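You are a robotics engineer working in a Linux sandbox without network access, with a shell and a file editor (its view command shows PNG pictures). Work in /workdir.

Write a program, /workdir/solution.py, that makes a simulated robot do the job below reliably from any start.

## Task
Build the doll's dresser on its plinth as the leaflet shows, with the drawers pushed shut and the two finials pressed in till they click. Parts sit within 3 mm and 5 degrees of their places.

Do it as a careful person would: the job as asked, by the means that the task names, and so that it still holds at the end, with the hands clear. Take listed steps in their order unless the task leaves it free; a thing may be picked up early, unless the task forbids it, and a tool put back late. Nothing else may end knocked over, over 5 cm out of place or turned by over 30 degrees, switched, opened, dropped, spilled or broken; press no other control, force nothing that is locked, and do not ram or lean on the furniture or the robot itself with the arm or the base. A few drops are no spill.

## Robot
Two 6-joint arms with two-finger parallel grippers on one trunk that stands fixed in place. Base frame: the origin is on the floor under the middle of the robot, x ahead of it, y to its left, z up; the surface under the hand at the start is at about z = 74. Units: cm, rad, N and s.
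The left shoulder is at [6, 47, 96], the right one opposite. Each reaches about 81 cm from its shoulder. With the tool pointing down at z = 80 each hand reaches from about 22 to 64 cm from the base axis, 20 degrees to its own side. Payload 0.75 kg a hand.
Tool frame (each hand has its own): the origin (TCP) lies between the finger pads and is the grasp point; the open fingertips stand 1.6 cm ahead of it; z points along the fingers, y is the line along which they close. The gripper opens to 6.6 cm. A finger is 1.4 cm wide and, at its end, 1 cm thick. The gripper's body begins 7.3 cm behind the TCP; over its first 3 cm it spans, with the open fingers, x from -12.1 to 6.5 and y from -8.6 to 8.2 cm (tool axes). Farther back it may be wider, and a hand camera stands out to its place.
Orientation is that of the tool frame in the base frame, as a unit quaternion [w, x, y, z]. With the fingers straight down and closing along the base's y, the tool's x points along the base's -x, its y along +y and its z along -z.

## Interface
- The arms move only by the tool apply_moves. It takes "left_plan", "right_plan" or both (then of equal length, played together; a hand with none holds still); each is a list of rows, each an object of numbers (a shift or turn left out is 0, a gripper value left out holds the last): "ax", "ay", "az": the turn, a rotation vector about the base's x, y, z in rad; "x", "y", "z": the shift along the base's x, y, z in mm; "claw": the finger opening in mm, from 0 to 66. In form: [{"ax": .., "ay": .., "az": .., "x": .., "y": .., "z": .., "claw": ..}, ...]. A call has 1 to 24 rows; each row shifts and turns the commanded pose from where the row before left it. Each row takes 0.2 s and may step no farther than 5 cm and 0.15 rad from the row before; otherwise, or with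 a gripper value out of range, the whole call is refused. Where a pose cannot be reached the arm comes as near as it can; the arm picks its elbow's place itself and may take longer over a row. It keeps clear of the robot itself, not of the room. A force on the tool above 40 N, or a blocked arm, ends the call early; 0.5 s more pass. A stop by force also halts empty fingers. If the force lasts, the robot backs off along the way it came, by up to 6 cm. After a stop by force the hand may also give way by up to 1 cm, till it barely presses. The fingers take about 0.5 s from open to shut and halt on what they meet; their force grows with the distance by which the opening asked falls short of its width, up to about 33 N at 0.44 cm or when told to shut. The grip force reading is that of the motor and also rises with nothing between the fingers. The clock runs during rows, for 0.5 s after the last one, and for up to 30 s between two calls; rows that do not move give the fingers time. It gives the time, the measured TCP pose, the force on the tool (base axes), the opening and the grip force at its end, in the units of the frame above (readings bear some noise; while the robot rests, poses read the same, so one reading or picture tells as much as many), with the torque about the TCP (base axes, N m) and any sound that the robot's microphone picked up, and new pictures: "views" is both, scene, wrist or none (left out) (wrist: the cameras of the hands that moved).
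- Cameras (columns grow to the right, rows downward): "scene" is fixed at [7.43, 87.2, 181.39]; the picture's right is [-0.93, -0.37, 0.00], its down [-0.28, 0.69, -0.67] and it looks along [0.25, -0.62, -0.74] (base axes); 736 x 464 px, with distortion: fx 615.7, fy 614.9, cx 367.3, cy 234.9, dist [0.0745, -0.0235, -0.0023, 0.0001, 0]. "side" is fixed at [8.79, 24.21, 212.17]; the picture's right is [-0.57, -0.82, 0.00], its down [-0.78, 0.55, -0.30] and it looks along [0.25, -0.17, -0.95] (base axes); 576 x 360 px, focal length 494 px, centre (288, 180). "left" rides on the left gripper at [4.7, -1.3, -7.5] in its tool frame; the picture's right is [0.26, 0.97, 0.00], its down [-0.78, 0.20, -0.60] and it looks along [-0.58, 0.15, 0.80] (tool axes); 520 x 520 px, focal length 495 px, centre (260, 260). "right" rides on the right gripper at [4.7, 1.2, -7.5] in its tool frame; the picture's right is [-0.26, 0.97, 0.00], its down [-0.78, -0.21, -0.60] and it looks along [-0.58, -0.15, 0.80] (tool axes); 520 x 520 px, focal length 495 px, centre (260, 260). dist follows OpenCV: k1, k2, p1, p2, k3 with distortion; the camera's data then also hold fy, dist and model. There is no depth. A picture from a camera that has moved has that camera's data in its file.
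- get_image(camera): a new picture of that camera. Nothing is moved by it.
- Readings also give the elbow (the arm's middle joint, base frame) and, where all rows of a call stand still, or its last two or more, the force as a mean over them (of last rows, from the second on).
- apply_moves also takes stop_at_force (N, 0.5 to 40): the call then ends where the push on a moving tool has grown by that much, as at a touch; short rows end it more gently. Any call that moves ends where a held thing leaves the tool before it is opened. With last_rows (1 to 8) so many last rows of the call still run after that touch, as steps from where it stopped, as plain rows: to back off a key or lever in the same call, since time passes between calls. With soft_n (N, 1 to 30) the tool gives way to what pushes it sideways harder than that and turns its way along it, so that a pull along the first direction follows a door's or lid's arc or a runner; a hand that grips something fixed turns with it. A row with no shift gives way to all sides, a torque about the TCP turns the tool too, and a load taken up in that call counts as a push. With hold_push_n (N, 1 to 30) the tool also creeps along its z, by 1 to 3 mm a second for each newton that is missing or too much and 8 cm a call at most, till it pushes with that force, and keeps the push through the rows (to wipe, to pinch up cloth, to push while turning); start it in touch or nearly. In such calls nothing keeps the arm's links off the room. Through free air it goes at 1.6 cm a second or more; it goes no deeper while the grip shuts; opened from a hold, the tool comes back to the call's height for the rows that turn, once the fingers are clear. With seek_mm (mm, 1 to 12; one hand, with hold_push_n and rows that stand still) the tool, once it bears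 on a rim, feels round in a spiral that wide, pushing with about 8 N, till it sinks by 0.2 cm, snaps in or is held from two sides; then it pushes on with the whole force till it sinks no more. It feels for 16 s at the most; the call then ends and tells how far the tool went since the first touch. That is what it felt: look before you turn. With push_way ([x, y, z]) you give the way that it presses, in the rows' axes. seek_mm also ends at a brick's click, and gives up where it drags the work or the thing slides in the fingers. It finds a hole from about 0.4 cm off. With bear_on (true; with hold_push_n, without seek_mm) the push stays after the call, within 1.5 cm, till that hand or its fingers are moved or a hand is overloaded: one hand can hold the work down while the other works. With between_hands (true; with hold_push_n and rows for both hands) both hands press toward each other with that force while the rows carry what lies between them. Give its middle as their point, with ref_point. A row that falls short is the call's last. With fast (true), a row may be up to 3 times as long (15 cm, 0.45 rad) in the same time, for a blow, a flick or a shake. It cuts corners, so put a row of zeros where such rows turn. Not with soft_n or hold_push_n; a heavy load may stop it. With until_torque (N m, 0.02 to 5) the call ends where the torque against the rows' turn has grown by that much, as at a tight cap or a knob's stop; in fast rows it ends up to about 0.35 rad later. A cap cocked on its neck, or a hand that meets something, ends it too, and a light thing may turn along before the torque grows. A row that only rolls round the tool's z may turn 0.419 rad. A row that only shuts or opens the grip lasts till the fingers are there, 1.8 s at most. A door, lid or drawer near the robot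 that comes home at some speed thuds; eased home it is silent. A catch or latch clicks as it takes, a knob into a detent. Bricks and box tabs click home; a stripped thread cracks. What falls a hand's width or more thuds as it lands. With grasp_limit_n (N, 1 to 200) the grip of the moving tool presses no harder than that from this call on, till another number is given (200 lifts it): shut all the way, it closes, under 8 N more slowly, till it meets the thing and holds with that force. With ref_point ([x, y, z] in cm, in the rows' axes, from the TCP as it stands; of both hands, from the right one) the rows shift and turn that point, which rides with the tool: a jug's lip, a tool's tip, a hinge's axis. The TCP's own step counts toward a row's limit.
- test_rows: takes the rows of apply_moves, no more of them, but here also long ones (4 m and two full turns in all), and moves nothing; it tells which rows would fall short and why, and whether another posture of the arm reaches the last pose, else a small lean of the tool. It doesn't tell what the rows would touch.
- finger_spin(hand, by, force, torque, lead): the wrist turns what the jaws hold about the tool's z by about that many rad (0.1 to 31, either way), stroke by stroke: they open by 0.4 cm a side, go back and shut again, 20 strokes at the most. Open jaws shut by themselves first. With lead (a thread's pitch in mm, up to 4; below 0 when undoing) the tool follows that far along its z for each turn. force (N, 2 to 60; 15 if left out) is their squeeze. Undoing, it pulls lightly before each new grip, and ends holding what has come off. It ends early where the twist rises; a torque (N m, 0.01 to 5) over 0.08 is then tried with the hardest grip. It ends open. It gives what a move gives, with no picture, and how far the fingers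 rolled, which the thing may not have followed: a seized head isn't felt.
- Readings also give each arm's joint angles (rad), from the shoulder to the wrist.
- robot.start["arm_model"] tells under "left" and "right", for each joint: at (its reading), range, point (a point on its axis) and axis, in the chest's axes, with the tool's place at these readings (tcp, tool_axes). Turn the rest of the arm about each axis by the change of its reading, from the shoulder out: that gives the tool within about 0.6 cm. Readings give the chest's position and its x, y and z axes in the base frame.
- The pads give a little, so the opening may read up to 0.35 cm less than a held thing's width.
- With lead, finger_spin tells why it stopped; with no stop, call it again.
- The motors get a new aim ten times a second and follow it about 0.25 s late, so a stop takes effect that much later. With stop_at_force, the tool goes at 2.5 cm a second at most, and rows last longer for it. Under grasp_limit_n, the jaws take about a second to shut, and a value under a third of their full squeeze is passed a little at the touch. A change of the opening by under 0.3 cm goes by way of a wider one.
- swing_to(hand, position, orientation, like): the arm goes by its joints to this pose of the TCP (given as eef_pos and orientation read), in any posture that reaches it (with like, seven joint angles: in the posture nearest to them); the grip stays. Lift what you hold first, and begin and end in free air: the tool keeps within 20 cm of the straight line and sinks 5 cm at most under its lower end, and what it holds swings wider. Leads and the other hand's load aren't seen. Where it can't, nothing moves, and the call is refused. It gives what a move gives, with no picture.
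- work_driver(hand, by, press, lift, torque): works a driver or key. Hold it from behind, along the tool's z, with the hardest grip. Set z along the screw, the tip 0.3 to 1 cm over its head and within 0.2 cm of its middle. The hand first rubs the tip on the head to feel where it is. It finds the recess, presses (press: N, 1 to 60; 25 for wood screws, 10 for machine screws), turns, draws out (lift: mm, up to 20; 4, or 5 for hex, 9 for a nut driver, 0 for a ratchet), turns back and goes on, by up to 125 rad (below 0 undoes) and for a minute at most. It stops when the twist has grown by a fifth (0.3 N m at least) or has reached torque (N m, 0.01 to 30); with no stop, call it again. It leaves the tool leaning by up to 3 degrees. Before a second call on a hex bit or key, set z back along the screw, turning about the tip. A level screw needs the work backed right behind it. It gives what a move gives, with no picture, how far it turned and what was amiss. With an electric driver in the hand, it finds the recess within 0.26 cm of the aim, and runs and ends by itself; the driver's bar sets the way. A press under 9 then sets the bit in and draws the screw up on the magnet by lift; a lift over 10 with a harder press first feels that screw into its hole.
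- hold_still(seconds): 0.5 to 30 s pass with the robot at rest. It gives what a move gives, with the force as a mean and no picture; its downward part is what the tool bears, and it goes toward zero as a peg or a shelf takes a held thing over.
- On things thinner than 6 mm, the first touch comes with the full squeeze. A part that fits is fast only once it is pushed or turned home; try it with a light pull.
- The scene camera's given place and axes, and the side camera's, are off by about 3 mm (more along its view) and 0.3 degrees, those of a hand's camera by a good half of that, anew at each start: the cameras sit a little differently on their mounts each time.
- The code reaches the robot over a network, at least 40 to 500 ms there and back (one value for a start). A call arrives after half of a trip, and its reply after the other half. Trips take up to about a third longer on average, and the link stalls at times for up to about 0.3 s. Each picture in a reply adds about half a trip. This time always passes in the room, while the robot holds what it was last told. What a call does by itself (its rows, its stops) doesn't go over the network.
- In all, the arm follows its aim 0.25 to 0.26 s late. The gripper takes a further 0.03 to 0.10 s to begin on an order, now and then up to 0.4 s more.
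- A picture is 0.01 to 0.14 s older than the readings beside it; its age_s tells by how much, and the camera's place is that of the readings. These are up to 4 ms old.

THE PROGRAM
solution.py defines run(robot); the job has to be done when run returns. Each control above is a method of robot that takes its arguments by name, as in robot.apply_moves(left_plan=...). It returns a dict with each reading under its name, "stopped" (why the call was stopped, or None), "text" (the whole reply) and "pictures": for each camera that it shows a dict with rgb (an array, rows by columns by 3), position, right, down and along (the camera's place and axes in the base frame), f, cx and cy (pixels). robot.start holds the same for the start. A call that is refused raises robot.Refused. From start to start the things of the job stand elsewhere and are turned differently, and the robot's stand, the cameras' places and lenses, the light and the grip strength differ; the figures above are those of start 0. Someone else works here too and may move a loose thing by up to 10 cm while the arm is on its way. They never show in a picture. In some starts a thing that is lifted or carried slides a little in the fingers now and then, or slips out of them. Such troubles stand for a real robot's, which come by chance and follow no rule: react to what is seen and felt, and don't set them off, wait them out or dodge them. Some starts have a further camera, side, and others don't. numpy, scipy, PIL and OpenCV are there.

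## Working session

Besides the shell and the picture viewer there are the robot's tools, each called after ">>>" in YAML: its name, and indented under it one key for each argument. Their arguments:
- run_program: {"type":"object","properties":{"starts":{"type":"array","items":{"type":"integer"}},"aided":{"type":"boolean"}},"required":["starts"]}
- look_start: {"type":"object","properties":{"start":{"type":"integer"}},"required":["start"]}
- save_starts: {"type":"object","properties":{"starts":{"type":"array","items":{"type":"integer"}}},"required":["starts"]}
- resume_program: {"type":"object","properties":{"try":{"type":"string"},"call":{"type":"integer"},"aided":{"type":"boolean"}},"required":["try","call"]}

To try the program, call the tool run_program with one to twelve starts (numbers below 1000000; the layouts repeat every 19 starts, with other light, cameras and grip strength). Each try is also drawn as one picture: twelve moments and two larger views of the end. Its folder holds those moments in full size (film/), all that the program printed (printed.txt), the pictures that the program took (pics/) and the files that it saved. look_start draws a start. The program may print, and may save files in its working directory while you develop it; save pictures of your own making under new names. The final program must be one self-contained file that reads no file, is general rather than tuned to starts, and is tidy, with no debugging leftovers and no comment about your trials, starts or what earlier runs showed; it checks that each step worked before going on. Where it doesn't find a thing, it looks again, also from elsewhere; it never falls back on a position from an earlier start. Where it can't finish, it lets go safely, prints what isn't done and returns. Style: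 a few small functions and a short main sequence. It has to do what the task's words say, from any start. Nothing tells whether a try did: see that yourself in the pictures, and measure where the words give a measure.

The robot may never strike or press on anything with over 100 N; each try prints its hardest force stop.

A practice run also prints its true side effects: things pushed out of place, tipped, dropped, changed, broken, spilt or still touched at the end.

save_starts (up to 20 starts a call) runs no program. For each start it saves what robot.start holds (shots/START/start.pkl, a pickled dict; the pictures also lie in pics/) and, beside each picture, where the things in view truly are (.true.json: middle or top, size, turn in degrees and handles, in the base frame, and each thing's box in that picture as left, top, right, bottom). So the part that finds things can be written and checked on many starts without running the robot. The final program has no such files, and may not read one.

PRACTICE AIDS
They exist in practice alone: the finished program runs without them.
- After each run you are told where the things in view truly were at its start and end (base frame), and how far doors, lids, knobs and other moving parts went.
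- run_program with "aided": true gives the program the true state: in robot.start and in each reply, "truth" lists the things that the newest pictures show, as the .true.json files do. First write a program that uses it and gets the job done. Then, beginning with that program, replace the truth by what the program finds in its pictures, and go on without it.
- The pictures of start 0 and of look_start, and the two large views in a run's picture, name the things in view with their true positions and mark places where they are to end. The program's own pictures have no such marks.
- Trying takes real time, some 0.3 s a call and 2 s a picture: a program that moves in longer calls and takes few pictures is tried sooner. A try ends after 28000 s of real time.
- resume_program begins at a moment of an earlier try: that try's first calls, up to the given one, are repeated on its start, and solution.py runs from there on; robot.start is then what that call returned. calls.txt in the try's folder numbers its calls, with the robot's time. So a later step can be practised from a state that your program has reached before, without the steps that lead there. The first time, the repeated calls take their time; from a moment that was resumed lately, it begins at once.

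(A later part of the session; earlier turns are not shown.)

```bash
cd /workdir; cat src/f_cell.py src/g_room.py
```

```text
# ---------------------------------------------------------------- finding things

RESTS = [turn(X, a) for a in (0, 180, 90, -90)] + [turn(Y, a) for a in (90, -90)]


def resting_poses(shape, yaw_step):
    """The ways in which a part can lie on the mat, at the origin."""
    for rest in RESTS:
        corners = place(rest, shape.starts)
        height = -corners[:, 2].min()
        foot = np.ptp(corners[corners[:, 2] < .05 - height], axis=0)
        if foot[:2].max() > height and (foot[:2].min() > height or np.ptp(corners[:, 2]) < 1.5):
            yield from (shift(z=height) @ turn(Z, yaw) @ rest for yaw in range(0, 360, yaw_step))


def on_mat(point, margin=0):
    return (abs(point[:2] - (-6, 0)) < np.add((15, 34), margin)).all()


def tint(rgb):
    """Colour without brightness, as two numbers."""
    r, g, b = np.moveaxis(np.log(rgb + 12.).astype(np.float32), -1, 0)
    return np.stack([r - g, (r + g) / 2 - b], -1)


class Misfit:
    """Where a view shows other colours than the known things should give, and what would explain that."""

    def __init__(self, view, things):
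        self.view = view.halved()
        self.drawing = draw(self.view, things)
        self.actual, expected = tint(self.view.rgb), tint(self.drawing.colours)[self.drawing.face]
        self.usable = (self.drawing.face > 0) & ~self.drawing.hidden
        for name in ("mat", "table"):
            ground = self.usable & np.isin(self.drawing.owners[self.drawing.face], [i for i, t in enumerate(things) if t.name == name])
            if ground.sum() > 2000:
                expected[ground] += np.median((self.actual - expected)[ground], axis=0).clip(-.25, .25)
        self.error = np.where(self.usable, np.minimum(np.square(self.actual - expected).sum(2), .25), 0)

    def spots(self):
        """The middles of the patches on or near the mat that are not explained, the largest first."""
        patches = cv2.morphologyEx(np.uint8(self.error > .06), cv2.MORPH_OPEN, np.ones((4, 4)))
        _, _, stats, middles = cv2.connectedComponentsWithStats(patches)
        return [middles[i] for i in np.argsort(-stats[1:, 4]) + 1
                if stats[i, 4] > 40 and on_mat(self.view.on_plane(middles[i], 0), (2, 12))]

    def best_near(self, name, T, reach):
        """How much a part explains at best when slid from T by up to reach pixels, and its pose then."""
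        drawing = draw(self.view, [Thing(name, T)])
        shown = np.uint8((drawing.face > 0) & ((drawing.near > .9 * self.drawing.near) | self.drawing.hidden))
        x, y, width, height = cv2.boundingRect(shown)
        if not width:
            return 0, T
        tints, gain = np.round(tint(drawing.colours)[drawing.face[y:y + height, x:x + width]] * 3), 0
        shown, window = shown[y:y + height, x:x + width] > 0, np.s_[y:y + height + 2 * reach, x:x + width + 2 * reach]
        for kind in np.unique(tints[shown], axis=0):
            mask = shown & (tints == kind).all(2)
            colour = tint(drawing.colours)[drawing.face[y:y + height, x:x + width][mask]].mean(0)
            after = np.minimum(np.square(self.actual - colour).sum(2) * .5, .25) * self.usable
            gain = gain + cv2.matchTemplate(np.pad(np.float32(self.error - after), reach)[window], np.float32(mask), cv2.TM_CCORR)
        pixel = self.view.project(T[:3, 3]) + np.array(np.unravel_index(gain.argmax(), gain.shape))[::-1] - reach
        return gain.max(), pose(self.view.on_plane(pixel, T[2, 3]), T[:3, :3])


def find_kit(picture):
    """The kit's frame in the robot's, from the green mat and what is fixed on it, or None."""
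    given, height = camera_pose(picture), 76.5
    view = View(picture, Thing("camera", given))
    grid = np.moveaxis(np.mgrid[0:110:.5, -80:80:.5, height:height + 1][..., 0], 0, -1)
    from_above = cv2.remap(view.rgb, np.float32(view.project(grid)), None, cv2.INTER_LINEAR)
    redness, yellowness = np.moveaxis(tint(from_above), -1, 0)
    green = np.float32((redness < -.12) & (yellowness > -.12) & (from_above[..., 1] > 35))
    outline, options = np.moveaxis(np.mgrid[-42:42:.5, -42:42:.5, 0:1][..., 0], 0, -1), []
    for yaw in range(-45, 46):
        beyond = (abs(place(shift(6) @ turn(Z, -yaw), outline.reshape(-1, 3))[:, :2]) - (15, 34)).max(1)
        fits = cv2.matchTemplate(green, np.float32((beyond < 0) - 1. * ((beyond > 0) & (beyond < 3))).reshape(168, 168), cv2.TM_CCORR)
        options.append((fits.max(), yaw, *np.unravel_index(fits.argmax(), fits.shape)))
    _, yaw, row, column = max(options)
    view.camera.expect(inv(shift(*grid[row + 84, column + 84]) @ turn(Z, yaw)) @ given, spread(2, 2, 2, .01, .01, .03))
    things = [Thing(name, np.eye(4)) for name in ("mat", "table")] + [Thing(name, shift(*at)) for name, *at in HOLDERS]
    fit([view], things, [view.camera], ((8, 6), (4, 3), (3,)))
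    kit = given @ inv(view.camera.pose)
    if sum(thing.edges_found - .4 * thing.edges_in_view for thing in things) > 0:
        return pose(kit[:3, 3], rotation(Z, np.arctan2(kit[1, 0], kit[0, 0])))


class Cell:
    """The arms and all that is known to be around them."""

    def __init__(self, robot, kit):
        self.robot = robot
        self.arms = [Arm(robot, name, kit) for name in ("left", "right")]
        self.fixtures = [Thing(name, np.eye(4)) for name in ("mat", "table")]
        self.keep_off = [Thing("platform", inv(kit)), Thing("leaflet", shift(11, 0, -1.8) @ turn(Y, 30))]
        self.parts = [Thing(name, shift(*at), IN_HOLDER) for name, *at in HOLDERS]
        self.parts[0].goal, self.parts[0].doubt = self.parts[0].pose, IN_PLACE
        self.lost = ["red drawer", "blue drawer"] * 2

    def other(self, arm):
        return self.arms[arm is self.arms[0]]

    def load(self, arm):
        return next((part for part in self.parts if part.holder is arm), None)

    def scenery(self, but=None):
        return self.fixtures + [part for part in self.parts if part is not but] + [p for arm in self.arms for p in arm.parts()]

    def obstacles(self, but=None):
        return self.fixtures + self.keep_off + [part for part in self.parts if part is not but and not part.holder]

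    def photo(self, arm):
        return View(self.robot.get_image(camera=arm.name)["pictures"][arm.name], arm.camera)

    def look(self, *arms):
        """Corrects the arms and the parts by new pictures of these arms' cameras."""
        views = [self.photo(arm) for arm in arms]
        self.study(views)
        return views

    def study(self, views):
        for view in views:
            view.camera.holder.nudge(rough_aim(view, self.scenery(), view.camera.holder))
        for arm, doubt in zip(self.arms, fit(views, self.scenery(), self.arms + self.parts)):
            arm.home, arm.doubt = arm.error, doubt + .02 * DRIFT

    def calibrate(self, view):
        """Finds how a hand's camera sits on its mount, by the fingertips in its picture."""
        fingers = view.camera.holder.parts()
        fingers[0].doubt = fingers[1].doubt = IN_PLACE
        view.camera.doubt, = fit([view], fingers, [view.camera], ((16, 10), (6, 4), (3,)))

    def lose(self, part):
        self.parts.remove(part)
        self.lost.append(part.name)

    def fitting(self, views, candidates, but=None):
        """Those candidates whose edges can be laid on the pictures', the best first."""
        for part in candidates:
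            fit(views, self.scenery(but) + [part], [part], ((10, 6), (4, 3)))
        return sorted([part for part in candidates if part.edges_found > max(25, .6 * part.edges_in_view)],
                      key=lambda part: part.edges_in_view - 3 * part.edges_found)

    def identify(self, view, misfit, spot):
        """The lost part that explains a spot of the picture, in its holder or lying anyhow."""
        for upright in (True, False):
            options = [(*misfit.best_near(name, shift(*at), 1), name) for name, *at in HOLDERS if name in self.lost]
            for name in sorted(set(self.lost)):
                for T in [T for T in resting_poses(SHAPES[name], 20) if (T[2, 2] > .9) == upright]:
                    at = misfit.view.on_plane(spot, T[2, 3])
                    at = at if on_mat(at) else misfit.view.on_plane(spot, T[2, 3] - 1.8)
                    options.append((*misfit.best_near(name, pose(at, T[:3, :3]), 20), name))
            options.sort(key=lambda option: -option[0])
            candidates = [Thing(name, T, ON_MAT) for gain, T, name in options[:5] if gain > 5]
            found = [(misfit.best_near(part.name, part.pose, 1)[0], part) for part in self.fitting([view], candidates)
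                     if room(place(part.pose, part.shape.points)[None], 0, self.parts)[0] > -.2]
            gain, part = max(found, key=lambda pair: pair[0], default=(0, None))
            if gain > 5:
                return part

    def search(self, view):
        """Looks in one picture for the lost parts."""
        tried = []
        while self.lost and len(tried) < 6:
            misfit = Misfit(view, self.scenery())
            spots = [spot for spot in misfit.spots() if all(norm(spot - old) > 12 for old in tried)]
            if not spots:
                return
            tried.append(spots[0])
            part = self.identify(view, misfit, spots[0])
            if part:
                part.home = part.pose
                self.parts.append(part)
                self.lost.remove(part.name)

# ---------------------------------------------------------------- keeping clear

BODY_BALLS = np.array([*[(-.4, y, -8.6, 2.9) for y in (-6, -3, 0, 3, 6)], (-9, 0, -11.3, 4), (-5, 0, -11.5, 2.6),
                       (-1, 0, -12, 3.8), (0, 0, -16, 3.8), (0, 0, -20, 4)])
FINGER_BALLS = np.array([(.3, .25, 1, .8), (.15, .85, -.7, 1.3), (-.1, 1.5, -3.1, 2.2), (-.2, 1.7, -5.6, 2.7)])
FINGER_POINTS = np.vstack([np.linspace(*finger_ring(z)[pair], 3 + 2 * (z < 0)) for pair in ([0, 1], [2, 3])
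                           for z in (1.64, 1.25, .8, .3, -.2, -.75, -1.3, -1.9, -2.5, -3.2, -4, -4.8)])


def on_both_fingers(rows, opening):
    """Points or balls of one finger, for both fingers at each opening."""
    half = np.asarray(opening, float)[..., None, None] / 2 * np.eye(rows.shape[1])[1]
    return np.concatenate([rows + half, (rows + half) * (1, -1, 1, 1)[:rows.shape[1]]], -2)


def hand_balls(arm, T, opening, fingers=FINGER_BALLS):
    """The middles and radii of balls that cover the hand at each tool pose."""
    body = np.vstack([BODY_BALLS, (5.3, 1.4 * arm.sign, -8.2, 1.5)])
    balls = np.concatenate([np.broadcast_to(body, (len(T), *body.shape)),
                            on_both_fingers(fingers, np.broadcast_to(opening, len(T)))], 1)
    return place(T, balls[..., :3]), balls[0, :, 3]


def link_balls(places):
    shoulder, elbow, wrist = places[:, 1], places[:, 2], places[:, 4]
    balls = [shoulder + k * (elbow - shoulder) for k in (.35, .55, .8, 1)] + [elbow + k * (wrist - elbow) for k in np.arange(1, 7) / 7]
    return np.stack(balls, 1), np.array([6] * 4 + [4.5] * 6)


def arm_balls(arm, q, opening, **fingers):
    _, places, T = arm.chain(np.reshape(q, (-1, 6)))
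    (hand, hand_radii), (links, link_radii) = hand_balls(arm, T, opening, **fingers), link_balls(places)
    return np.concatenate([hand, links], 1), np.r_[hand_radii, link_radii]


def ball_gaps(first, second):
    """The gap between each set of balls of the first and each of the second."""
    (a, a_radii), (b, b_radii) = first, second
    flat_a, flat_b = np.float32(a.reshape(-1, 3)), np.float32(b.reshape(-1, 3))
    squares = np.square(flat_a).sum(1)[:, None] + np.square(flat_b).sum(1) - 2 * flat_a @ flat_b.T
    distances = np.sqrt(np.maximum(squares, 0)).reshape(*a.shape[:2], *b.shape[:2])
    return ((distances - np.float32(b_radii)).min(3) - a_radii[:, None]).min(1)


def room(points, radii, things, far=3):
    """For each set of balls, the gap to the nearest of the things' boxes."""
    radii, flat = np.broadcast_to(radii, points.shape[:2]).ravel(), np.float32(points.reshape(-1, 3))
    gaps, axes = np.full(len(flat), float(far)), flat.T.copy()
    for thing in things:
        corners, near = place(thing.where, thing.shape.starts), np.arange(len(flat))
        for axis in (2, 1, 0):
            near = near[abs(axes[axis, near] - (corners[:, axis].max() + corners[:, axis].min()) / 2)
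                        < np.ptp(corners[:, axis]) / 2 + far + radii[near]]
        local = place(inv(thing.where), flat[near]).T.copy()
        for box in thing.shape.boxes if len(near) else ():
            out = abs(local - box.mean(1)[:, None]) - np.diff(box) / 2
            distance = np.sqrt(np.square(np.maximum(out, 0)).sum(0)) + np.minimum(out.max(0), 0)
            gaps[near] = np.minimum(gaps[near], distance - radii[near])
    return gaps.reshape(points.shape[:2]).min(1)


FINE_FINGERS = np.vstack([np.c_[FINGER_POINTS, np.zeros(len(FINGER_POINTS))], FINGER_BALLS[-1:]])


def room_for_arm(arm, q, opening, things):
    """The gap between the arm and the things, or the arm's own links, at each posture."""
    if not len(q):
        return np.zeros(0)
    points, radii = arm_balls(arm, q, opening, fingers=FINE_FINGERS)
    hand, links = points[:, :len(BODY_BALLS) + 1], points[:, -10:-3]
    own = norm(hand[:, :, None] - links[:, None], axis=3) - radii[:hand.shape[1], None] - radii[-10:-3]
    return np.minimum(room(points, radii, things), own.min((1, 2)) + 1)


def strain(q):
    """What a posture costs for being near the joints' limits."""
    margin = np.minimum(q - JOINT_RANGE[0], JOINT_RANGE[1] - q)
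    return np.nan_to_num(8 * np.square(np.maximum(.35 - margin, 0)).sum(-1), nan=np.inf)


def tightness(gap, least=.03, enough=.6):
    return np.where(gap < least, np.inf, 2 * np.square(np.maximum(1 - gap / enough, 0)))


def way_through(cell, arm, goal):
    """Joint waypoints from where the arm is to goal that keep clear of everything, or None."""
    load, other, opening = cell.load(arm), cell.other(arm), arm.opening
    things = cell.obstacles() + [part for part in cell.parts if part.holder is other]
    in_the_way = arm_balls(other, other.angles, other.opening)

    def gaps(q):
        found = np.minimum(room_for_arm(arm, q, opening, things), ball_gaps(arm_balls(arm, q, opening), in_the_way)[:, 0] - .7)
        return np.minimum(found, room(place(arm.tool(q) @ load.pose, load.shape.points), 0, things)) if load else found

    ends = np.array([arm.angles, goal])
    end_gaps, end_places = np.minimum(gaps(ends), 2), arm.tool(ends)[:, :3, 3]

    def clear(q):
        from_ends = norm(arm.tool(q)[:, None, :3, 3] - end_places, axis=2)
        return gaps(q) > np.minimum((end_gaps - .25 + .2 * from_ends).min(1), 2)

    def sweep(a, b):
        return abs(a - b) @ (55, 55, 40, 15, 20, 8)

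    lifts = [shift(-back, 0, up) for back in (0, 4, 10) for up in (0, 3, 7, 13, 20)][1:]
    near = [arm.solve(np.array([lift @ T for lift in lifts] + [T @ shift(z=-k) for k in (3, 7)])) for T in arm.tool(ends)]
    anywhere = ends[0] + dice.random((80, 1)) * (ends[1] - ends[0]) + dice.normal((0, -.25, .1, 0, 0, 0), .25, (80, 6))
    nodes = np.vstack(near + [anywhere])
    nodes = nodes[np.isfinite(strain(nodes))]
    nodes = np.vstack([ends, nodes[clear(nodes)]])
    lengths, checked = sweep(nodes[:, None], nodes) + 6, set()
    for _ in range(150):
        before = dijkstra(lengths, indices=1, return_predecessors=True)[1]
        if before[0] < 0:
            break
        route = [0]
        while route[-1] != 1:
            route.append(before[route[-1]])
        for a, b in set(zip(route, route[1:])) - checked:
            if not clear(np.linspace(nodes[a], nodes[b], int(lengths[a, b] / 1.3))).all():
                lengths[a, b] = lengths[b, a] = 0
                break
            checked.add((a, b))
        else:
            return nodes[route]


def travel(cell, arm, goal, opening=None):
    """Takes an arm through free air to the joint angles goal; the other one steps aside if need be."""
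    if not np.isfinite(goal).all():
        raise Mishap(f"out of the {arm.name} arm's reach")
    other = cell.other(arm)
    waypoints = way_through(cell, arm, goal)
    if waypoints is None and not cell.load(other) and norm(other.angles - RESTING) > .3:
        travel(cell, other, RESTING)
        waypoints = way_through(cell, arm, goal)
    if waypoints is None:
        raise Mishap(f"no free way for the {arm.name} arm")
    pace, path = (2.2, .09) if cell.load(arm) else (3.5, .12), []
    for a, b in zip(waypoints, waypoints[1:]):
        poses = arm.tool(np.linspace(a, b, 9))
        length = sum(abs(step_to(A, B)) for A, B in zip(poses, poses[1:]))
        count = int(1.4 * max(norm(length[:3]) / pace[0], norm(length[3:]) / pace[1], abs(b - a).max() / .2)) + 2
        path += [a + share * (b - a) for share in eased(count)] + [b]
    arm.follow(path, opening=opening)


RESTING = np.array([.3, -.35, 1.9, 0, 1.5, .3])


def viewpoint(cell, arm, target, from_side, distances, beside=None):
    """Joint angles from which the arm's camera sees target past the balls beside, preferably from from_side."""
    choices = np.array(list(itertools.product(range(0, 360, 15), range(10, 90, 12), range(0, 360, 45), distances)))
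    bearing, rise, roll, distance = choices.T
    cameras = shift(*target) @ turn(Z, bearing) @ turn(Y, 90 + rise) @ turn(Z, roll) @ pose(-distance[:, None] * Z)
    q = arm.solve(cameras @ inv(arm.camera.pose))
    cost = strain(q) + distance / 8 + 2 * norm(cameras[:, :3, 2] + unit(from_side), axis=1) + .3 * abs(np.nan_to_num(q) - arm.angles).sum(1)
    best = np.argsort(cost)[:400]
    best = best[np.isfinite(cost[best])]
    cost = cost[best] + tightness(room_for_arm(arm, q[best], OPEN, cell.obstacles()), 2, 3)
    if beside and len(best):
        cost += tightness(ball_gaps(arm_balls(arm, q[best], OPEN), beside).min(1), 2.5, 6)
        marks = target + 2.5 * np.vstack([0 * Z, np.eye(3), -np.eye(3), 2 * Y, -2 * Y])
        rays = marks[:, None] + np.linspace(.05, .9, 12)[:, None] * (cameras[best, None, None, :3, 3] - marks[:, None])
        blocked = ball_gaps((rays.reshape(-1, 12, 3), np.zeros(12)), (beside[0][:1], beside[1])) < 0
        cost += 4 * blocked.reshape(len(best), -1).mean(1)
    if not np.isfinite(cost).any():
        raise Mishap(f"no view for the {arm.name} camera")
    return q[best[cost.argmin()]]
```

```bash
cd /workdir; cat src/h_plan.py src/i_skills.py src/j_main.py
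```

```text
# ---------------------------------------------------------------- choosing grips

# Where a part may be pinched: the axis of closing, the width, the places, and what such a grip costs.
PINCHES = {
    "cupboard side": [(Y, .6, itertools.product((-1.4, 0, 1.2), [0], (-2, -1, 1.3, 2.6)), 0),
                      (X, 4.5, itertools.product([0], (-.3, 0, .3), (-1.5, 1.5)), 2)],
    "rack side": [(Y, .6, itertools.product((-.4, .4), [0], (-2.5, .15, 2.6, 3.3)), 0),
                  (X, 2.4, itertools.product([0], (-.3, 0, .3), (-2.5, .15, 2.8)), 2)],
    "drawer shelf": [(X, 4.5, itertools.product([0], (-4.5, -3, -1.5, 1.5, 3, 4.5), (-.3, 0, .3)), 0)],
    "worktop": [(X, 5.8, itertools.product([0], range(-6, 7, 2), (-.15, .15)), 0)],
    "cornice": [(X, 3.7, itertools.product([0], range(-6, 7, 2), (-.15, .15)), 0)],
    "plate shelf": [(X, 2.4, itertools.product([0], (-5, 0, 5), (-.3, 0, .3)), 0),
                    (Z, .6, itertools.product([-.65], (-3, -1.5, 0, 1.5, 3), [0]), 0)],
    "back panel": [(X, .5, [*itertools.product([0], (-3.5, 0, 3.5), (-6.5, 6.5)), *itertools.product([0], (-3.5, 3.5), (-3, 3))], 0)],
    "red drawer": [(Y, 5.5, itertools.product((-1.2, -.6, .6), [0], (-.3, .5)), 0),
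                   (X, 4.5, itertools.product([.65], (-1.9, 1.9), (-.3, .5)), .5)],
    "finial": [(Y, 1.4, [(0, 0, .45)], 0)],
}
PINCHES = {name: [(axis, width, list(spots), cost) for axis, width, spots, cost in ways] for name, ways in PINCHES.items()}
PINCHES["blue drawer"] = PINCHES["red drawer"]
PAD = np.array([.33, 0, 1.2])
BACK_OFF, PUT_DOWN_COST, HANDOVER_COST = 3.5, 3, 3

Grips = collections.namedtuple("Grips", "tool width cost")
Berth = collections.namedtuple("Berth", "pose way length")
Leg = collections.namedtuple("Leg", "arm tool width")


def clear_of(width):
    return np.minimum(width + 1, OPEN)


@functools.cache
def grips_for(name):
    """The tool's poses in the part's frame at which the fingers can pinch it."""
    found = []
    for axis, width, spots, cost in PINCHES[name]:
        for spot, side, angle in itertools.product(spots, (1, -1), np.radians(range(0, 360, 10))):
            along = rotation(axis, angle) @ np.roll(axis, 1)
            T = pose(spot, np.c_[np.cross(side * axis, along), side * axis, along]) @ shift(*-PAD)
            found.append((T, width, cost + .06 * norm(spot)))
    tool, width, cost = map(np.array, zip(*found))
    depth = ((tool[:, None, :3, 3] - SHAPES[name].points) * tool[:, None, :3, 2]).sum(2)
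    within = abs(place(inv(tool), SHAPES[name].points)[..., 0]) < 2
    fine = np.where(within, depth, 0).max(1) < 4.5
    return Grips(tool[fine], width[fine], (cost + .1 * np.maximum(np.where(within, depth, 0).max(1), 0))[fine])


def berth_costs(arm, name, berth, grips, things=None, among=True, opening=OPEN):
    """What each grip costs for taking a part from a berth or bringing it there; without things, by reach alone."""
    cost, tried = np.full(len(grips.tool), np.inf), np.flatnonzero(np.broadcast_to(among, len(grips.tool)))
    tried = tried[np.isfinite(strain(arm.solve(berth.pose @ grips.tool[tried])))]
    at, width = berth.pose @ grips.tool[tried], grips.width[tried]
    visits = [(at @ shift(z=-BACK_OFF), np.maximum(opening, clear_of(width))), (at @ shift(z=-1.5), clear_of(width)), (at, clear_of(width))]
    visits += [(shift(*-berth.way * berth.length * share) @ at, width) for share in (.3, .6, 1)]
    q = arm.solve(np.array([T for T, _ in visits]))
    looking_up = np.maximum((at @ arm.camera.pose)[:, 2, 2] + .4, 0)
    cost[tried] = strain(q).max(0) + looking_up + np.where(np.ptp(np.nan_to_num(q), axis=0).max(1) < 1.5, 0, np.inf)
    for k in (2, 0, 5, 1, 3, 4) if things else ():
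        left = np.isfinite(cost[tried])
        gaps = room_for_arm(arm, q[k, left], visits[k][1][left], things + [Thing(name, berth.pose)] * (k < 3))
        cost[tried[left]] += tightness(gaps) / 3
    return cost


def free_berths(cell, part):
    """Places on the mat, in the reach of both arms, where the part could be laid down."""
    spots = np.array([(x, y, 1) for x in range(-17, -5) for y in range(-26, 26)], float)
    things, berths = cell.obstacles(but=part), []
    space = room(spots[:, None], 0, things[2:], 9)
    holders = SHAPES["mat"].boxes[1:]
    space = np.minimum(space, norm(np.maximum(abs(spots[:, None] - holders.mean(2)) - np.ptp(holders, axis=2) / 2, 0), axis=2).min(1))
    distance = np.max([norm(spots - arm.base[:3, 3], axis=1) for arm in cell.arms], 0)
    merit = np.minimum(space, 7) - .15 * distance
    for _ in range(3):
        spot = spots[merit.argmax()]
        merit[norm(spots - spot, axis=1) < 6] = -np.inf
        for T in resting_poses(part.shape, 30):
            T = shift(*spot[:2]) @ T
            points = place(T, part.shape.points)
            if points[:, 0].min() > -20 and room(np.maximum(points, (-np.inf, -np.inf, .6))[None], 0, things)[0] > .5:
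                berths.append(Berth(T, -Z, 2.5))
    return berths


def handover_costs(giver, taker, grips, given, taken):
    """What it costs for the two hands to hold the part at once, for each pair of grips."""
    balls = [hand_balls(arm, grips.tool[which], clear_of(grips.width[which])) for arm, which in ((giver, given), (taker, taken))]
    facing = grips.tool[given, :3, 2] @ grips.tool[taken, :3, 2].T
    return HANDOVER_COST + tightness(ball_gaps(*balls), 1.2, 3.5) + np.where(facing < .5, abs(facing + .2), np.inf)


def one_more_leg(cell, part, grips, to_go, so_far, berths):
    """The cost to the goal of each arm and grip, if the part is regripped once more, and how that is done."""
    costs = {arm: np.full(len(grips.tool), np.inf) for arm in cell.arms}
    how = {arm: np.full(len(grips.tool), None) for arm in cell.arms}

    def offer(arm, cost, ways):
        for index in np.flatnonzero(cost + grips.cost < costs[arm]):
            costs[arm][index], how[arm][index] = cost[index] + grips.cost[index], ways(index)

    for giver in cell.arms:
        taker, given = cell.other(giver), np.flatnonzero(np.isfinite(so_far[giver]))
        taken = np.argsort(to_go[taker])[:min(400, np.isfinite(to_go[taker]).sum())]
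        if len(given) and len(taken):
            pairs = np.full((len(grips.tool), len(taken)), np.inf)
            for some in np.array_split(given, len(given) // 100 + 1):
                pairs[some] = handover_costs(giver, taker, grips, some, taken) + to_go[taker][taken]
            best = taken[pairs.argmin(1)]
            offer(giver, pairs.min(1), lambda index: Leg(taker, grips.tool[best[index]], grips.width[best[index]]))

    def by_way_of(berth, things):
        downward = (berth.pose @ grips.tool)[:, 2, 2] < -.3
        onward = min((berth_costs(arm, part.name, berth, grips, things, downward & np.isfinite(to_go[arm])) + to_go[arm]).min()
                     for arm in cell.arms)
        return {arm: PUT_DOWN_COST + onward + berth_costs(
            arm, part.name, berth, grips, things, downward & np.isfinite(so_far[arm] + onward)) for arm in cell.arms}

    hopes = [min((cost + so_far[arm]).min() for arm, cost in by_way_of(berth, None).items()) for berth in berths]
    for k in np.argsort(hopes)[:min(12, np.isfinite(hopes).sum())]:
        for arm, cost in by_way_of(berths[k], cell.obstacles(but=part)).items():
            offer(arm, cost, lambda index: berths[k])
    return costs, how


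def way_out(part, step):
    """The berth in which a part lies: it comes out of the dresser as it went in, and else upward."""
    offset = part.where[:3, 3] - step.goal[:3, 3]
    if norm(np.cross(offset, step.way)) < .8 and -offset @ step.way < step.gates[0]:
        return Berth(part.where, step.way, step.gates[0] + 1 + offset @ step.way)
    return Berth(part.where, -Z, max(2.2, 3.5 - place(part.where, part.shape.starts)[:, 2].min()))


def plan(cell, part, step):
    """The cost of bringing a part to its goal, the grip to begin with, and what to do with it:
    a Leg to hand it over to, a Berth to lay it in, or None to fit it in."""
    grips, things = grips_for(part.name), cell.obstacles(but=part)
    if part.holder:
        grips = Grips(*[np.concatenate([column, [now]]) for column, now in zip(grips, (inv(part.pose), part.width, 0))])
        so_far = {arm: np.r_[np.full(len(grips.tool) - 1, np.inf), 0 if arm is part.holder else np.inf] for arm in cell.arms}
    else:
        so_far = {arm: berth_costs(arm, part.name, way_out(part, step), grips, things) for arm in cell.arms}
    goal = Berth(shift(*-step.way * step.short) @ step.goal, step.way, step.gates[0] + 1.2 - step.short)
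    off_line = norm(np.cross(place(grips.tool, PAD[None])[:, 0], step.way), axis=1)
    to_go = {arm: berth_costs(arm, part.name, goal, grips, things, opening=0) + grips.cost + .2 * off_line for arm in cell.arms}
    how, options = {arm: np.full(len(grips.tool), None) for arm in cell.arms}, []
    for legs in (1, 2, 3):
        for arm in cell.arms:
            total = so_far[arm] + to_go[arm]
            options.append((total.min(), Leg(arm, grips.tool[total.argmin()], grips.width[total.argmin()]), how[arm][total.argmin()]))
        best = min(options, key=lambda option: option[0])
        if best[0] < 3.5 * legs + 1 or legs == 3:
            return best
        if legs == 1:
            berths, direct = free_berths(cell, part), to_go
            to_go, how = one_more_leg(cell, part, grips, direct, so_far, berths)
        else:
            anyhow = {arm: np.zeros(len(grips.tool)) for arm in cell.arms}
            to_go, how = one_more_leg(cell, part, grips, one_more_leg(cell, part, grips, direct, anyhow, berths)[0], so_far, berths)

# ---------------------------------------------------------------- looking for parts

LOOKOUTS = [(-7, 22), (-7, -24), (-9, 3), (-7, -8), (4, 20), (4, -20), (-18, 26), (-18, -26), (-18, 0), (6, 0),
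            (-4, 38), (-4, -38)]


def check(cell, *arms):
    """Looks; a part that has gone from its place on the mat is sought in the same pictures."""
    views = cell.look(*arms)
    gone = [part for part in cell.parts if part.missed and part.doubt is ON_MAT]
    for part in gone:
        cell.lose(part)
    for view in views if gone else ():
        cell.search(view)
    return views


def look_down_on(cell, x, y):
    """Looks at a place of the mat with the nearer of the free hands."""
    arm = min(cell.arms, key=lambda arm: abs(arm.base[1, 3] - y) + 100 * bool(cell.load(arm)))
    travel(cell, arm, viewpoint(cell, arm, np.array([x, y, 0.]), np.array([-.5, -.3 * arm.sign, 1]), (34, 40)), OPEN)
    view, = check(cell, arm)
    if arm.camera.pose is arm.camera.home:
        cell.calibrate(view)
    cell.search(view)


def loose(cell, name):
    return [part for part in cell.parts if part.name == name and part.goal is None]


def seek(cell, name):
    """Looks over the mat, place by place, till a part of this kind is known."""
    for x, y in LOOKOUTS:
        if loose(cell, name):
            return
        look_down_on(cell, x, y)
    if not loose(cell, name):
        raise Mishap(f"no {name} is to be seen")


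def watch_from_aside(cell, arm, point, postures):
    """Brings the other hand's camera to where it sees a point while the arm works in these postures."""
    watcher = cell.other(arm)
    side = np.array([-1, -.4 * watcher.sign, .5])
    travel(cell, watcher, viewpoint(cell, watcher, point, side, (20, 24, 29, 35), arm_balls(arm, postures, OPEN)), OPEN)


def check_hold(cell, part):
    """Finds how a part sits in the fingers, by both hands' cameras."""
    arm = part.holder
    views = check(cell, arm, cell.other(arm))
    if not part.seen:
        slips = [shift(*PAD) @ shift(x, 0, z) @ turn(Y, angle) @ shift(*-PAD)
                 for x, z in ((0, 0), (.7, 0), (-.7, 0), (0, .7)) for angle in (0, 12, -12, 25, -25)]
        found = cell.fitting(views, [Thing(part.name, slip @ part.home, 4 * GRIPPED, arm) for slip in slips], but=part)
        if not found:
            raise Mishap(f"the {part.name} is not to be seen in the {arm.name} hand")
        part.pose = found[0].pose
    slip, part.home = norm(part.from_home() * (1, 1, 1, 4, 4, 4)), part.pose
    if slip > .7:
        raise Mishap(f"the {part.name} has shifted in the fingers")


# ---------------------------------------------------------------- handling

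def take(cell, part, leg):
    """Closes a hand on a part, where it lies or where the other hand holds it."""
    arm, planned = leg.arm, part.where
    travel(cell, arm, arm.solve(planned @ leg.tool @ shift(z=-BACK_OFF)), OPEN)
    for _ in range(3):
        if part.holder:
            check_hold(cell, part)
        else:
            views = check(cell, arm)
            if part in cell.parts and not part.seen:
                cell.lose(part)
                cell.search(views[0])
        if part not in cell.parts or norm(step_to(planned, part.where) * (1, 1, 1, 6, 6, 6)) > 2:
            raise Mishap(f"the {part.name} is not where it was")
        before = part.where @ leg.tool @ shift(z=-BACK_OFF)
        if norm(step_to(arm.where, before)[:3]) < 1:
            break
        arm.go(before)
    arm.go(part.where @ leg.tool @ shift(z=-1.5), clear_of(leg.width))
    arm.settle(part.where @ leg.tool @ shift(z=-1.3), .25, 2)
    arm.slide(part.where @ leg.tool)
    arm.settle(part.where @ leg.tool, .15, 2)
    if norm(step_to(arm.where, part.where @ leg.tool)[:3]) > .45:
        raise Mishap(f"the fingers do not get round the {part.name}")
    arm.grip(0)
    if not leg.width - .4 < arm.opening < leg.width + .7:
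        raise Mishap(f"the fingers closed to {arm.opening} cm on the {part.name}")


def back_off(arm, width):
    arm.grip(clear_of(width))
    arm.slide(arm.where @ shift(z=-1.2))
    arm.go(arm.where @ shift(z=1.2 - BACK_OFF))


def hold(part, leg):
    part.expect(inv(leg.tool), GRIPPED, leg.arm)
    part.width = leg.width


def pick_up(cell, part, leg, berth):
    take(cell, part, leg)
    hold(part, leg)
    leg.arm.slide(shift(*-berth.way * berth.length) @ leg.arm.where)


def let_go(part):
    arm = part.holder
    part.expect(part.where, LET_GO)
    back_off(arm, part.width)


def meeting(cell, part, leg):
    """The holder's joint angles at which the other hand can best take the part over."""
    giver, count = part.holder, 6000
    tools = np.array([inv(part.pose), leg.tool])
    middle = np.mean([arm.base[:3, 3] for arm in cell.arms], 0)
    at = np.c_[dice.uniform(-17, -8, count), middle[1] + dice.uniform(-8, 8, count), dice.uniform(9, 20, count)]
    poses = pose(at, Rotation.random(count, random_state=dice).as_matrix()) @ shift(*-tools[:, :3, 3].mean(0))
    visits = [(arm, arm.solve(poses @ tool @ shift(z=-back))) for arm, tool in zip((giver, leg.arm), tools) for back in (0, BACK_OFF)]
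    cost = sum(strain(q) + .05 * np.square(np.nan_to_num(q[:, 3])) for _, q in visits) + at[:, 2] / 10
    cost += sum(np.maximum((poses @ tool @ arm.camera.pose)[:, 2, 2] + .4, 0) for arm, tool in zip((giver, leg.arm), tools))
    best = np.argsort(cost)[:min(200, np.isfinite(cost).sum())]
    if len(best):
        gaps = [room_for_arm(arm, q[best], OPEN, cell.obstacles()) for arm, q in visits]
        gaps.append(room(place(poses[best], part.shape.points), 0, cell.obstacles()))
        gaps.append(.8 + ball_gaps(arm_balls(giver, visits[0][1][best], clear_of(part.width)),
                                   arm_balls(leg.arm, visits[2][1][best], clear_of(leg.width))).diagonal())
        cost = cost[best] + tightness(np.min(gaps, 0), 1.8, 3)
        if np.isfinite(cost).any():
            return visits[0][1][best[cost.argmin()]]
    raise Mishap(f"the hands cannot meet with the {part.name}")


def hand_over(cell, part, leg):
    giver, width = part.holder, part.width
    travel(cell, giver, meeting(cell, part, leg))
    take(cell, part, leg)
    hold(part, leg)
    back_off(giver, width)


def lay_down(cell, part, berth):
    arm = part.holder
    travel(cell, arm, arm.solve(shift(z=berth.length) @ berth.pose @ inv(part.pose)))
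    check(cell, arm)
    arm.go(shift(z=.5) @ berth.pose @ inv(part.pose))
    arm.slide(shift(z=-.1) @ berth.pose @ inv(part.pose))
    let_go(part)
    part.expect(pose((*part.pose[:2, 3], berth.pose[2, 3]), berth.pose[:3, :3]), ON_MAT)


# ---------------------------------------------------------------- joining

def joints(cell, step):
    """For each mate of a step, the point where the part will touch it, and how far that lies off its place."""
    for mate in cell.parts:
        if mate.name == step.mates and mate.goal is not None:
            point = np.clip(place(inv(mate.goal), step.goal[:3, 3]), mate.shape.low, mate.shape.high)
            yield place(mate.goal, point), place(mate.pose, point) - place(mate.goal, point)


def target(cell, step):
    """The step's goal, shifted as the parts are that it meets."""
    return shift(*np.mean([off for _, off in joints(cell, step)], 0)) @ step.goal


def still_to_go(cell, part, step):
    """How far the part is from home along its way, at the joint where it is farthest."""
    return max((point + off - place(part.where @ inv(step.goal), point)) @ step.way for point, off in joints(cell, step))


def in_line(cell, part, step):
    """Whether a part lies in its joints, be it not yet home."""
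    step_left = step_to(part.where, target(cell, step))
    askew = norm(np.cross(part.where[:3, 2], Z)) if part.name == "finial" else norm(step_left[3:])
    return norm(np.cross(step_left[:3], step.way)) < .3 and askew < .09 and -.3 < still_to_go(cell, part, step) < step.gates[-1] - .2


def meeting_point(part, step):
    return step.goal[:3, 3] + step.way * ((part.shape.starts @ step.way).max() - step.gates[0])


def fit_in(cell, part, step):
    """Leads a held part through its gates, while the other hand's camera watches too."""
    arm = part.holder

    def tool(before):
        spin = turn(Z, np.degrees(np.arctan2(*part.where[1::-1, 0]))) if part.name == "finial" else np.eye(4)
        return shift(*-step.way * before) @ target(cell, step) @ spin @ inv(part.pose)

    def passes(gate):
        arm.slide(tool(gate + .45))
        arm.settle(tool(gate + .45), tries=2)
        arm.slide(tool(gate - .5), min(step.force, 1.5) * step.way)
        check_hold(cell, part)
        if still_to_go(cell, part, step) < gate - .25:
            return True
        arm.slide(shift(*-step.way * (gate + .6 - step_to(part.where, step.goal)[:3] @ step.way)) @ arm.where)
        check_hold(cell, part)

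    outside = step.gates[0] + 1.2
    travel(cell, arm, arm.solve(shift(*-step.way * outside) @ step.goal @ inv(part.pose)))
    postures = arm.solve(np.array([tool(outside), tool(step.short), tool(step.short) @ shift(z=-BACK_OFF)]))
    watch_from_aside(cell, arm, meeting_point(part, step), postures)
    check_hold(cell, part)
    for gate in step.gates:
        if still_to_go(cell, part, step) > gate - .25 and not any(passes(gate) for _ in range(6)):
            raise Mishap(f"the {part.name} does not go in")
    arm.slide(tool(step.short), step.force * step.way)
    check_hold(cell, part)
    let_go(part)


@functools.cache
def pokes():
    """Poses of a shut hand whose fingertips are at the origin and point more or less along z."""
    return np.array([turn(Z, bearing) @ turn(Y, tilt) @ turn(Z, roll - bearing) @ shift(-.33, 0, -1.7)
                     for tilt in (0, 15, 30, 45) for bearing in range(0, 360, 45 if tilt else 360) for roll in range(0, 360, 30)])


def press(cell, part, step, force):
    """Pushes a part home with shut fingers."""
    facing = turn(Y, 90 if step.way[0] else 180) @ pokes()

    def tool(part_at, before):
        return shift(*place(part_at, step.spot) - before * step.way) @ facing

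    options = []
    for arm in cell.arms:
        start, end = arm.solve(tool(part.where, 1.5)), arm.solve(tool(step.goal, .5))
        cost = strain(start) + strain(end) + 3 - 3 * facing[:, :3, 2] @ step.way + .5 * abs(np.nan_to_num(start) - arm.angles).sum(1)
        fine = np.isfinite(cost)
        cost[fine] += tightness(room_for_arm(arm, start[fine], .6, cell.obstacles()), .3, 1.2)
        cost[fine] += tightness(room_for_arm(arm, end[fine], .6, cell.obstacles(but=part) + [Thing(part.name, step.goal)]), .2, .5)
        options.append((cost.min(), arm, start[cost.argmin()], end[cost.argmin()], cost.argmin()))
    cost, arm, start, end, choice = min(options, key=lambda option: option[0])
    if not np.isfinite(cost):
        raise Mishap(f"no fingertip gets at the {part.name}")
    travel(cell, arm, start, 0)
    watch_from_aside(cell, arm, place(part.where, step.spot), np.array([start, end]))
    check(cell, arm, cell.other(arm))
    arm.settle(tool(part.where, .6)[choice], .15)
    arm.slide(tool(target(cell, step), -.1)[choice], force * step.way)
    arm.slide(tool(target(cell, step), 1.5)[choice])
    part.expect(target(cell, step), LET_GO)
# ---------------------------------------------------------------- the job

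def bring(cell, step):
    """Takes a loose part of the step's kind to its place, regripping it on the way as needed."""
    for _ in range(5):
        seek(cell, step.name)
        parts = [part for part in loose(cell, step.name) if part.holder] or loose(cell, step.name)
        (cost, leg, then), part = min(((plan(cell, part, step), part) for part in parts), key=lambda option: option[0][0])
        if not np.isfinite(cost):
            raise Mishap(f"the {step.name} cannot be gripped as it lies")
        if not part.holder:
            pick_up(cell, part, leg, way_out(part, step))
        if then is None:
            fit_in(cell, part, step)
            return part
        (hand_over if isinstance(then, Leg) else lay_down)(cell, part, then)
    raise Mishap(f"the {step.name} gets no nearer")


def seat(cell, part, step):
    """Looks whether a part that was let go is home, and pushes it there if it isn't."""
    for attempt in range(4):
        check(cell, *cell.arms)
        if not (part.seen and in_line(cell, part, step)):
            raise Mishap(f"the {part.name} is not in its joints")
        if still_to_go(cell, part, step) < .15:
            part.goal, part.home, part.doubt = step.goal, step.goal, IN_PLACE
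            return
        press(cell, part, step, step.force * (1 + attempt / 2))
    raise Mishap(f"the {part.name} does not go home")


def recover(cell, step):
    """Gets the hands clear of what they touch after a mishap."""
    for arm in cell.arms:
        part, things = cell.load(arm), cell.obstacles() + [part for part in cell.parts if part.holder]
        if not part and room_for_arm(arm, arm.angles[None], arm.opening, things)[0] < .8:
            back_off(arm, arm.opening)
        elif part:
            berth = way_out(part, step)
            if norm(part.where[:3, 3] - step.goal[:3, 3]) < step.gates[0] + 1:
                arm.slide(shift(*-berth.way * berth.length) @ arm.where)


def build(cell, step):
    for _ in range(6):
        try:
            started = [part for part in loose(cell, step.name) if not part.holder and in_line(cell, part, step)]
            seat(cell, started[0] if started else bring(cell, step), step)
            return True
        except Mishap as trouble:
            print(f"{step.name}: {trouble}")
            recover(cell, step)


def run(robot):
    cell = Cell(robot, find_kit(robot.start["pictures"]["scene"]))
    for x, y in LOOKOUTS[:4]:
        if cell.lost or y in (22, -24):
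            look_down_on(cell, x, y)
    for step in STEPS:
        if not build(cell, step):
            break
```

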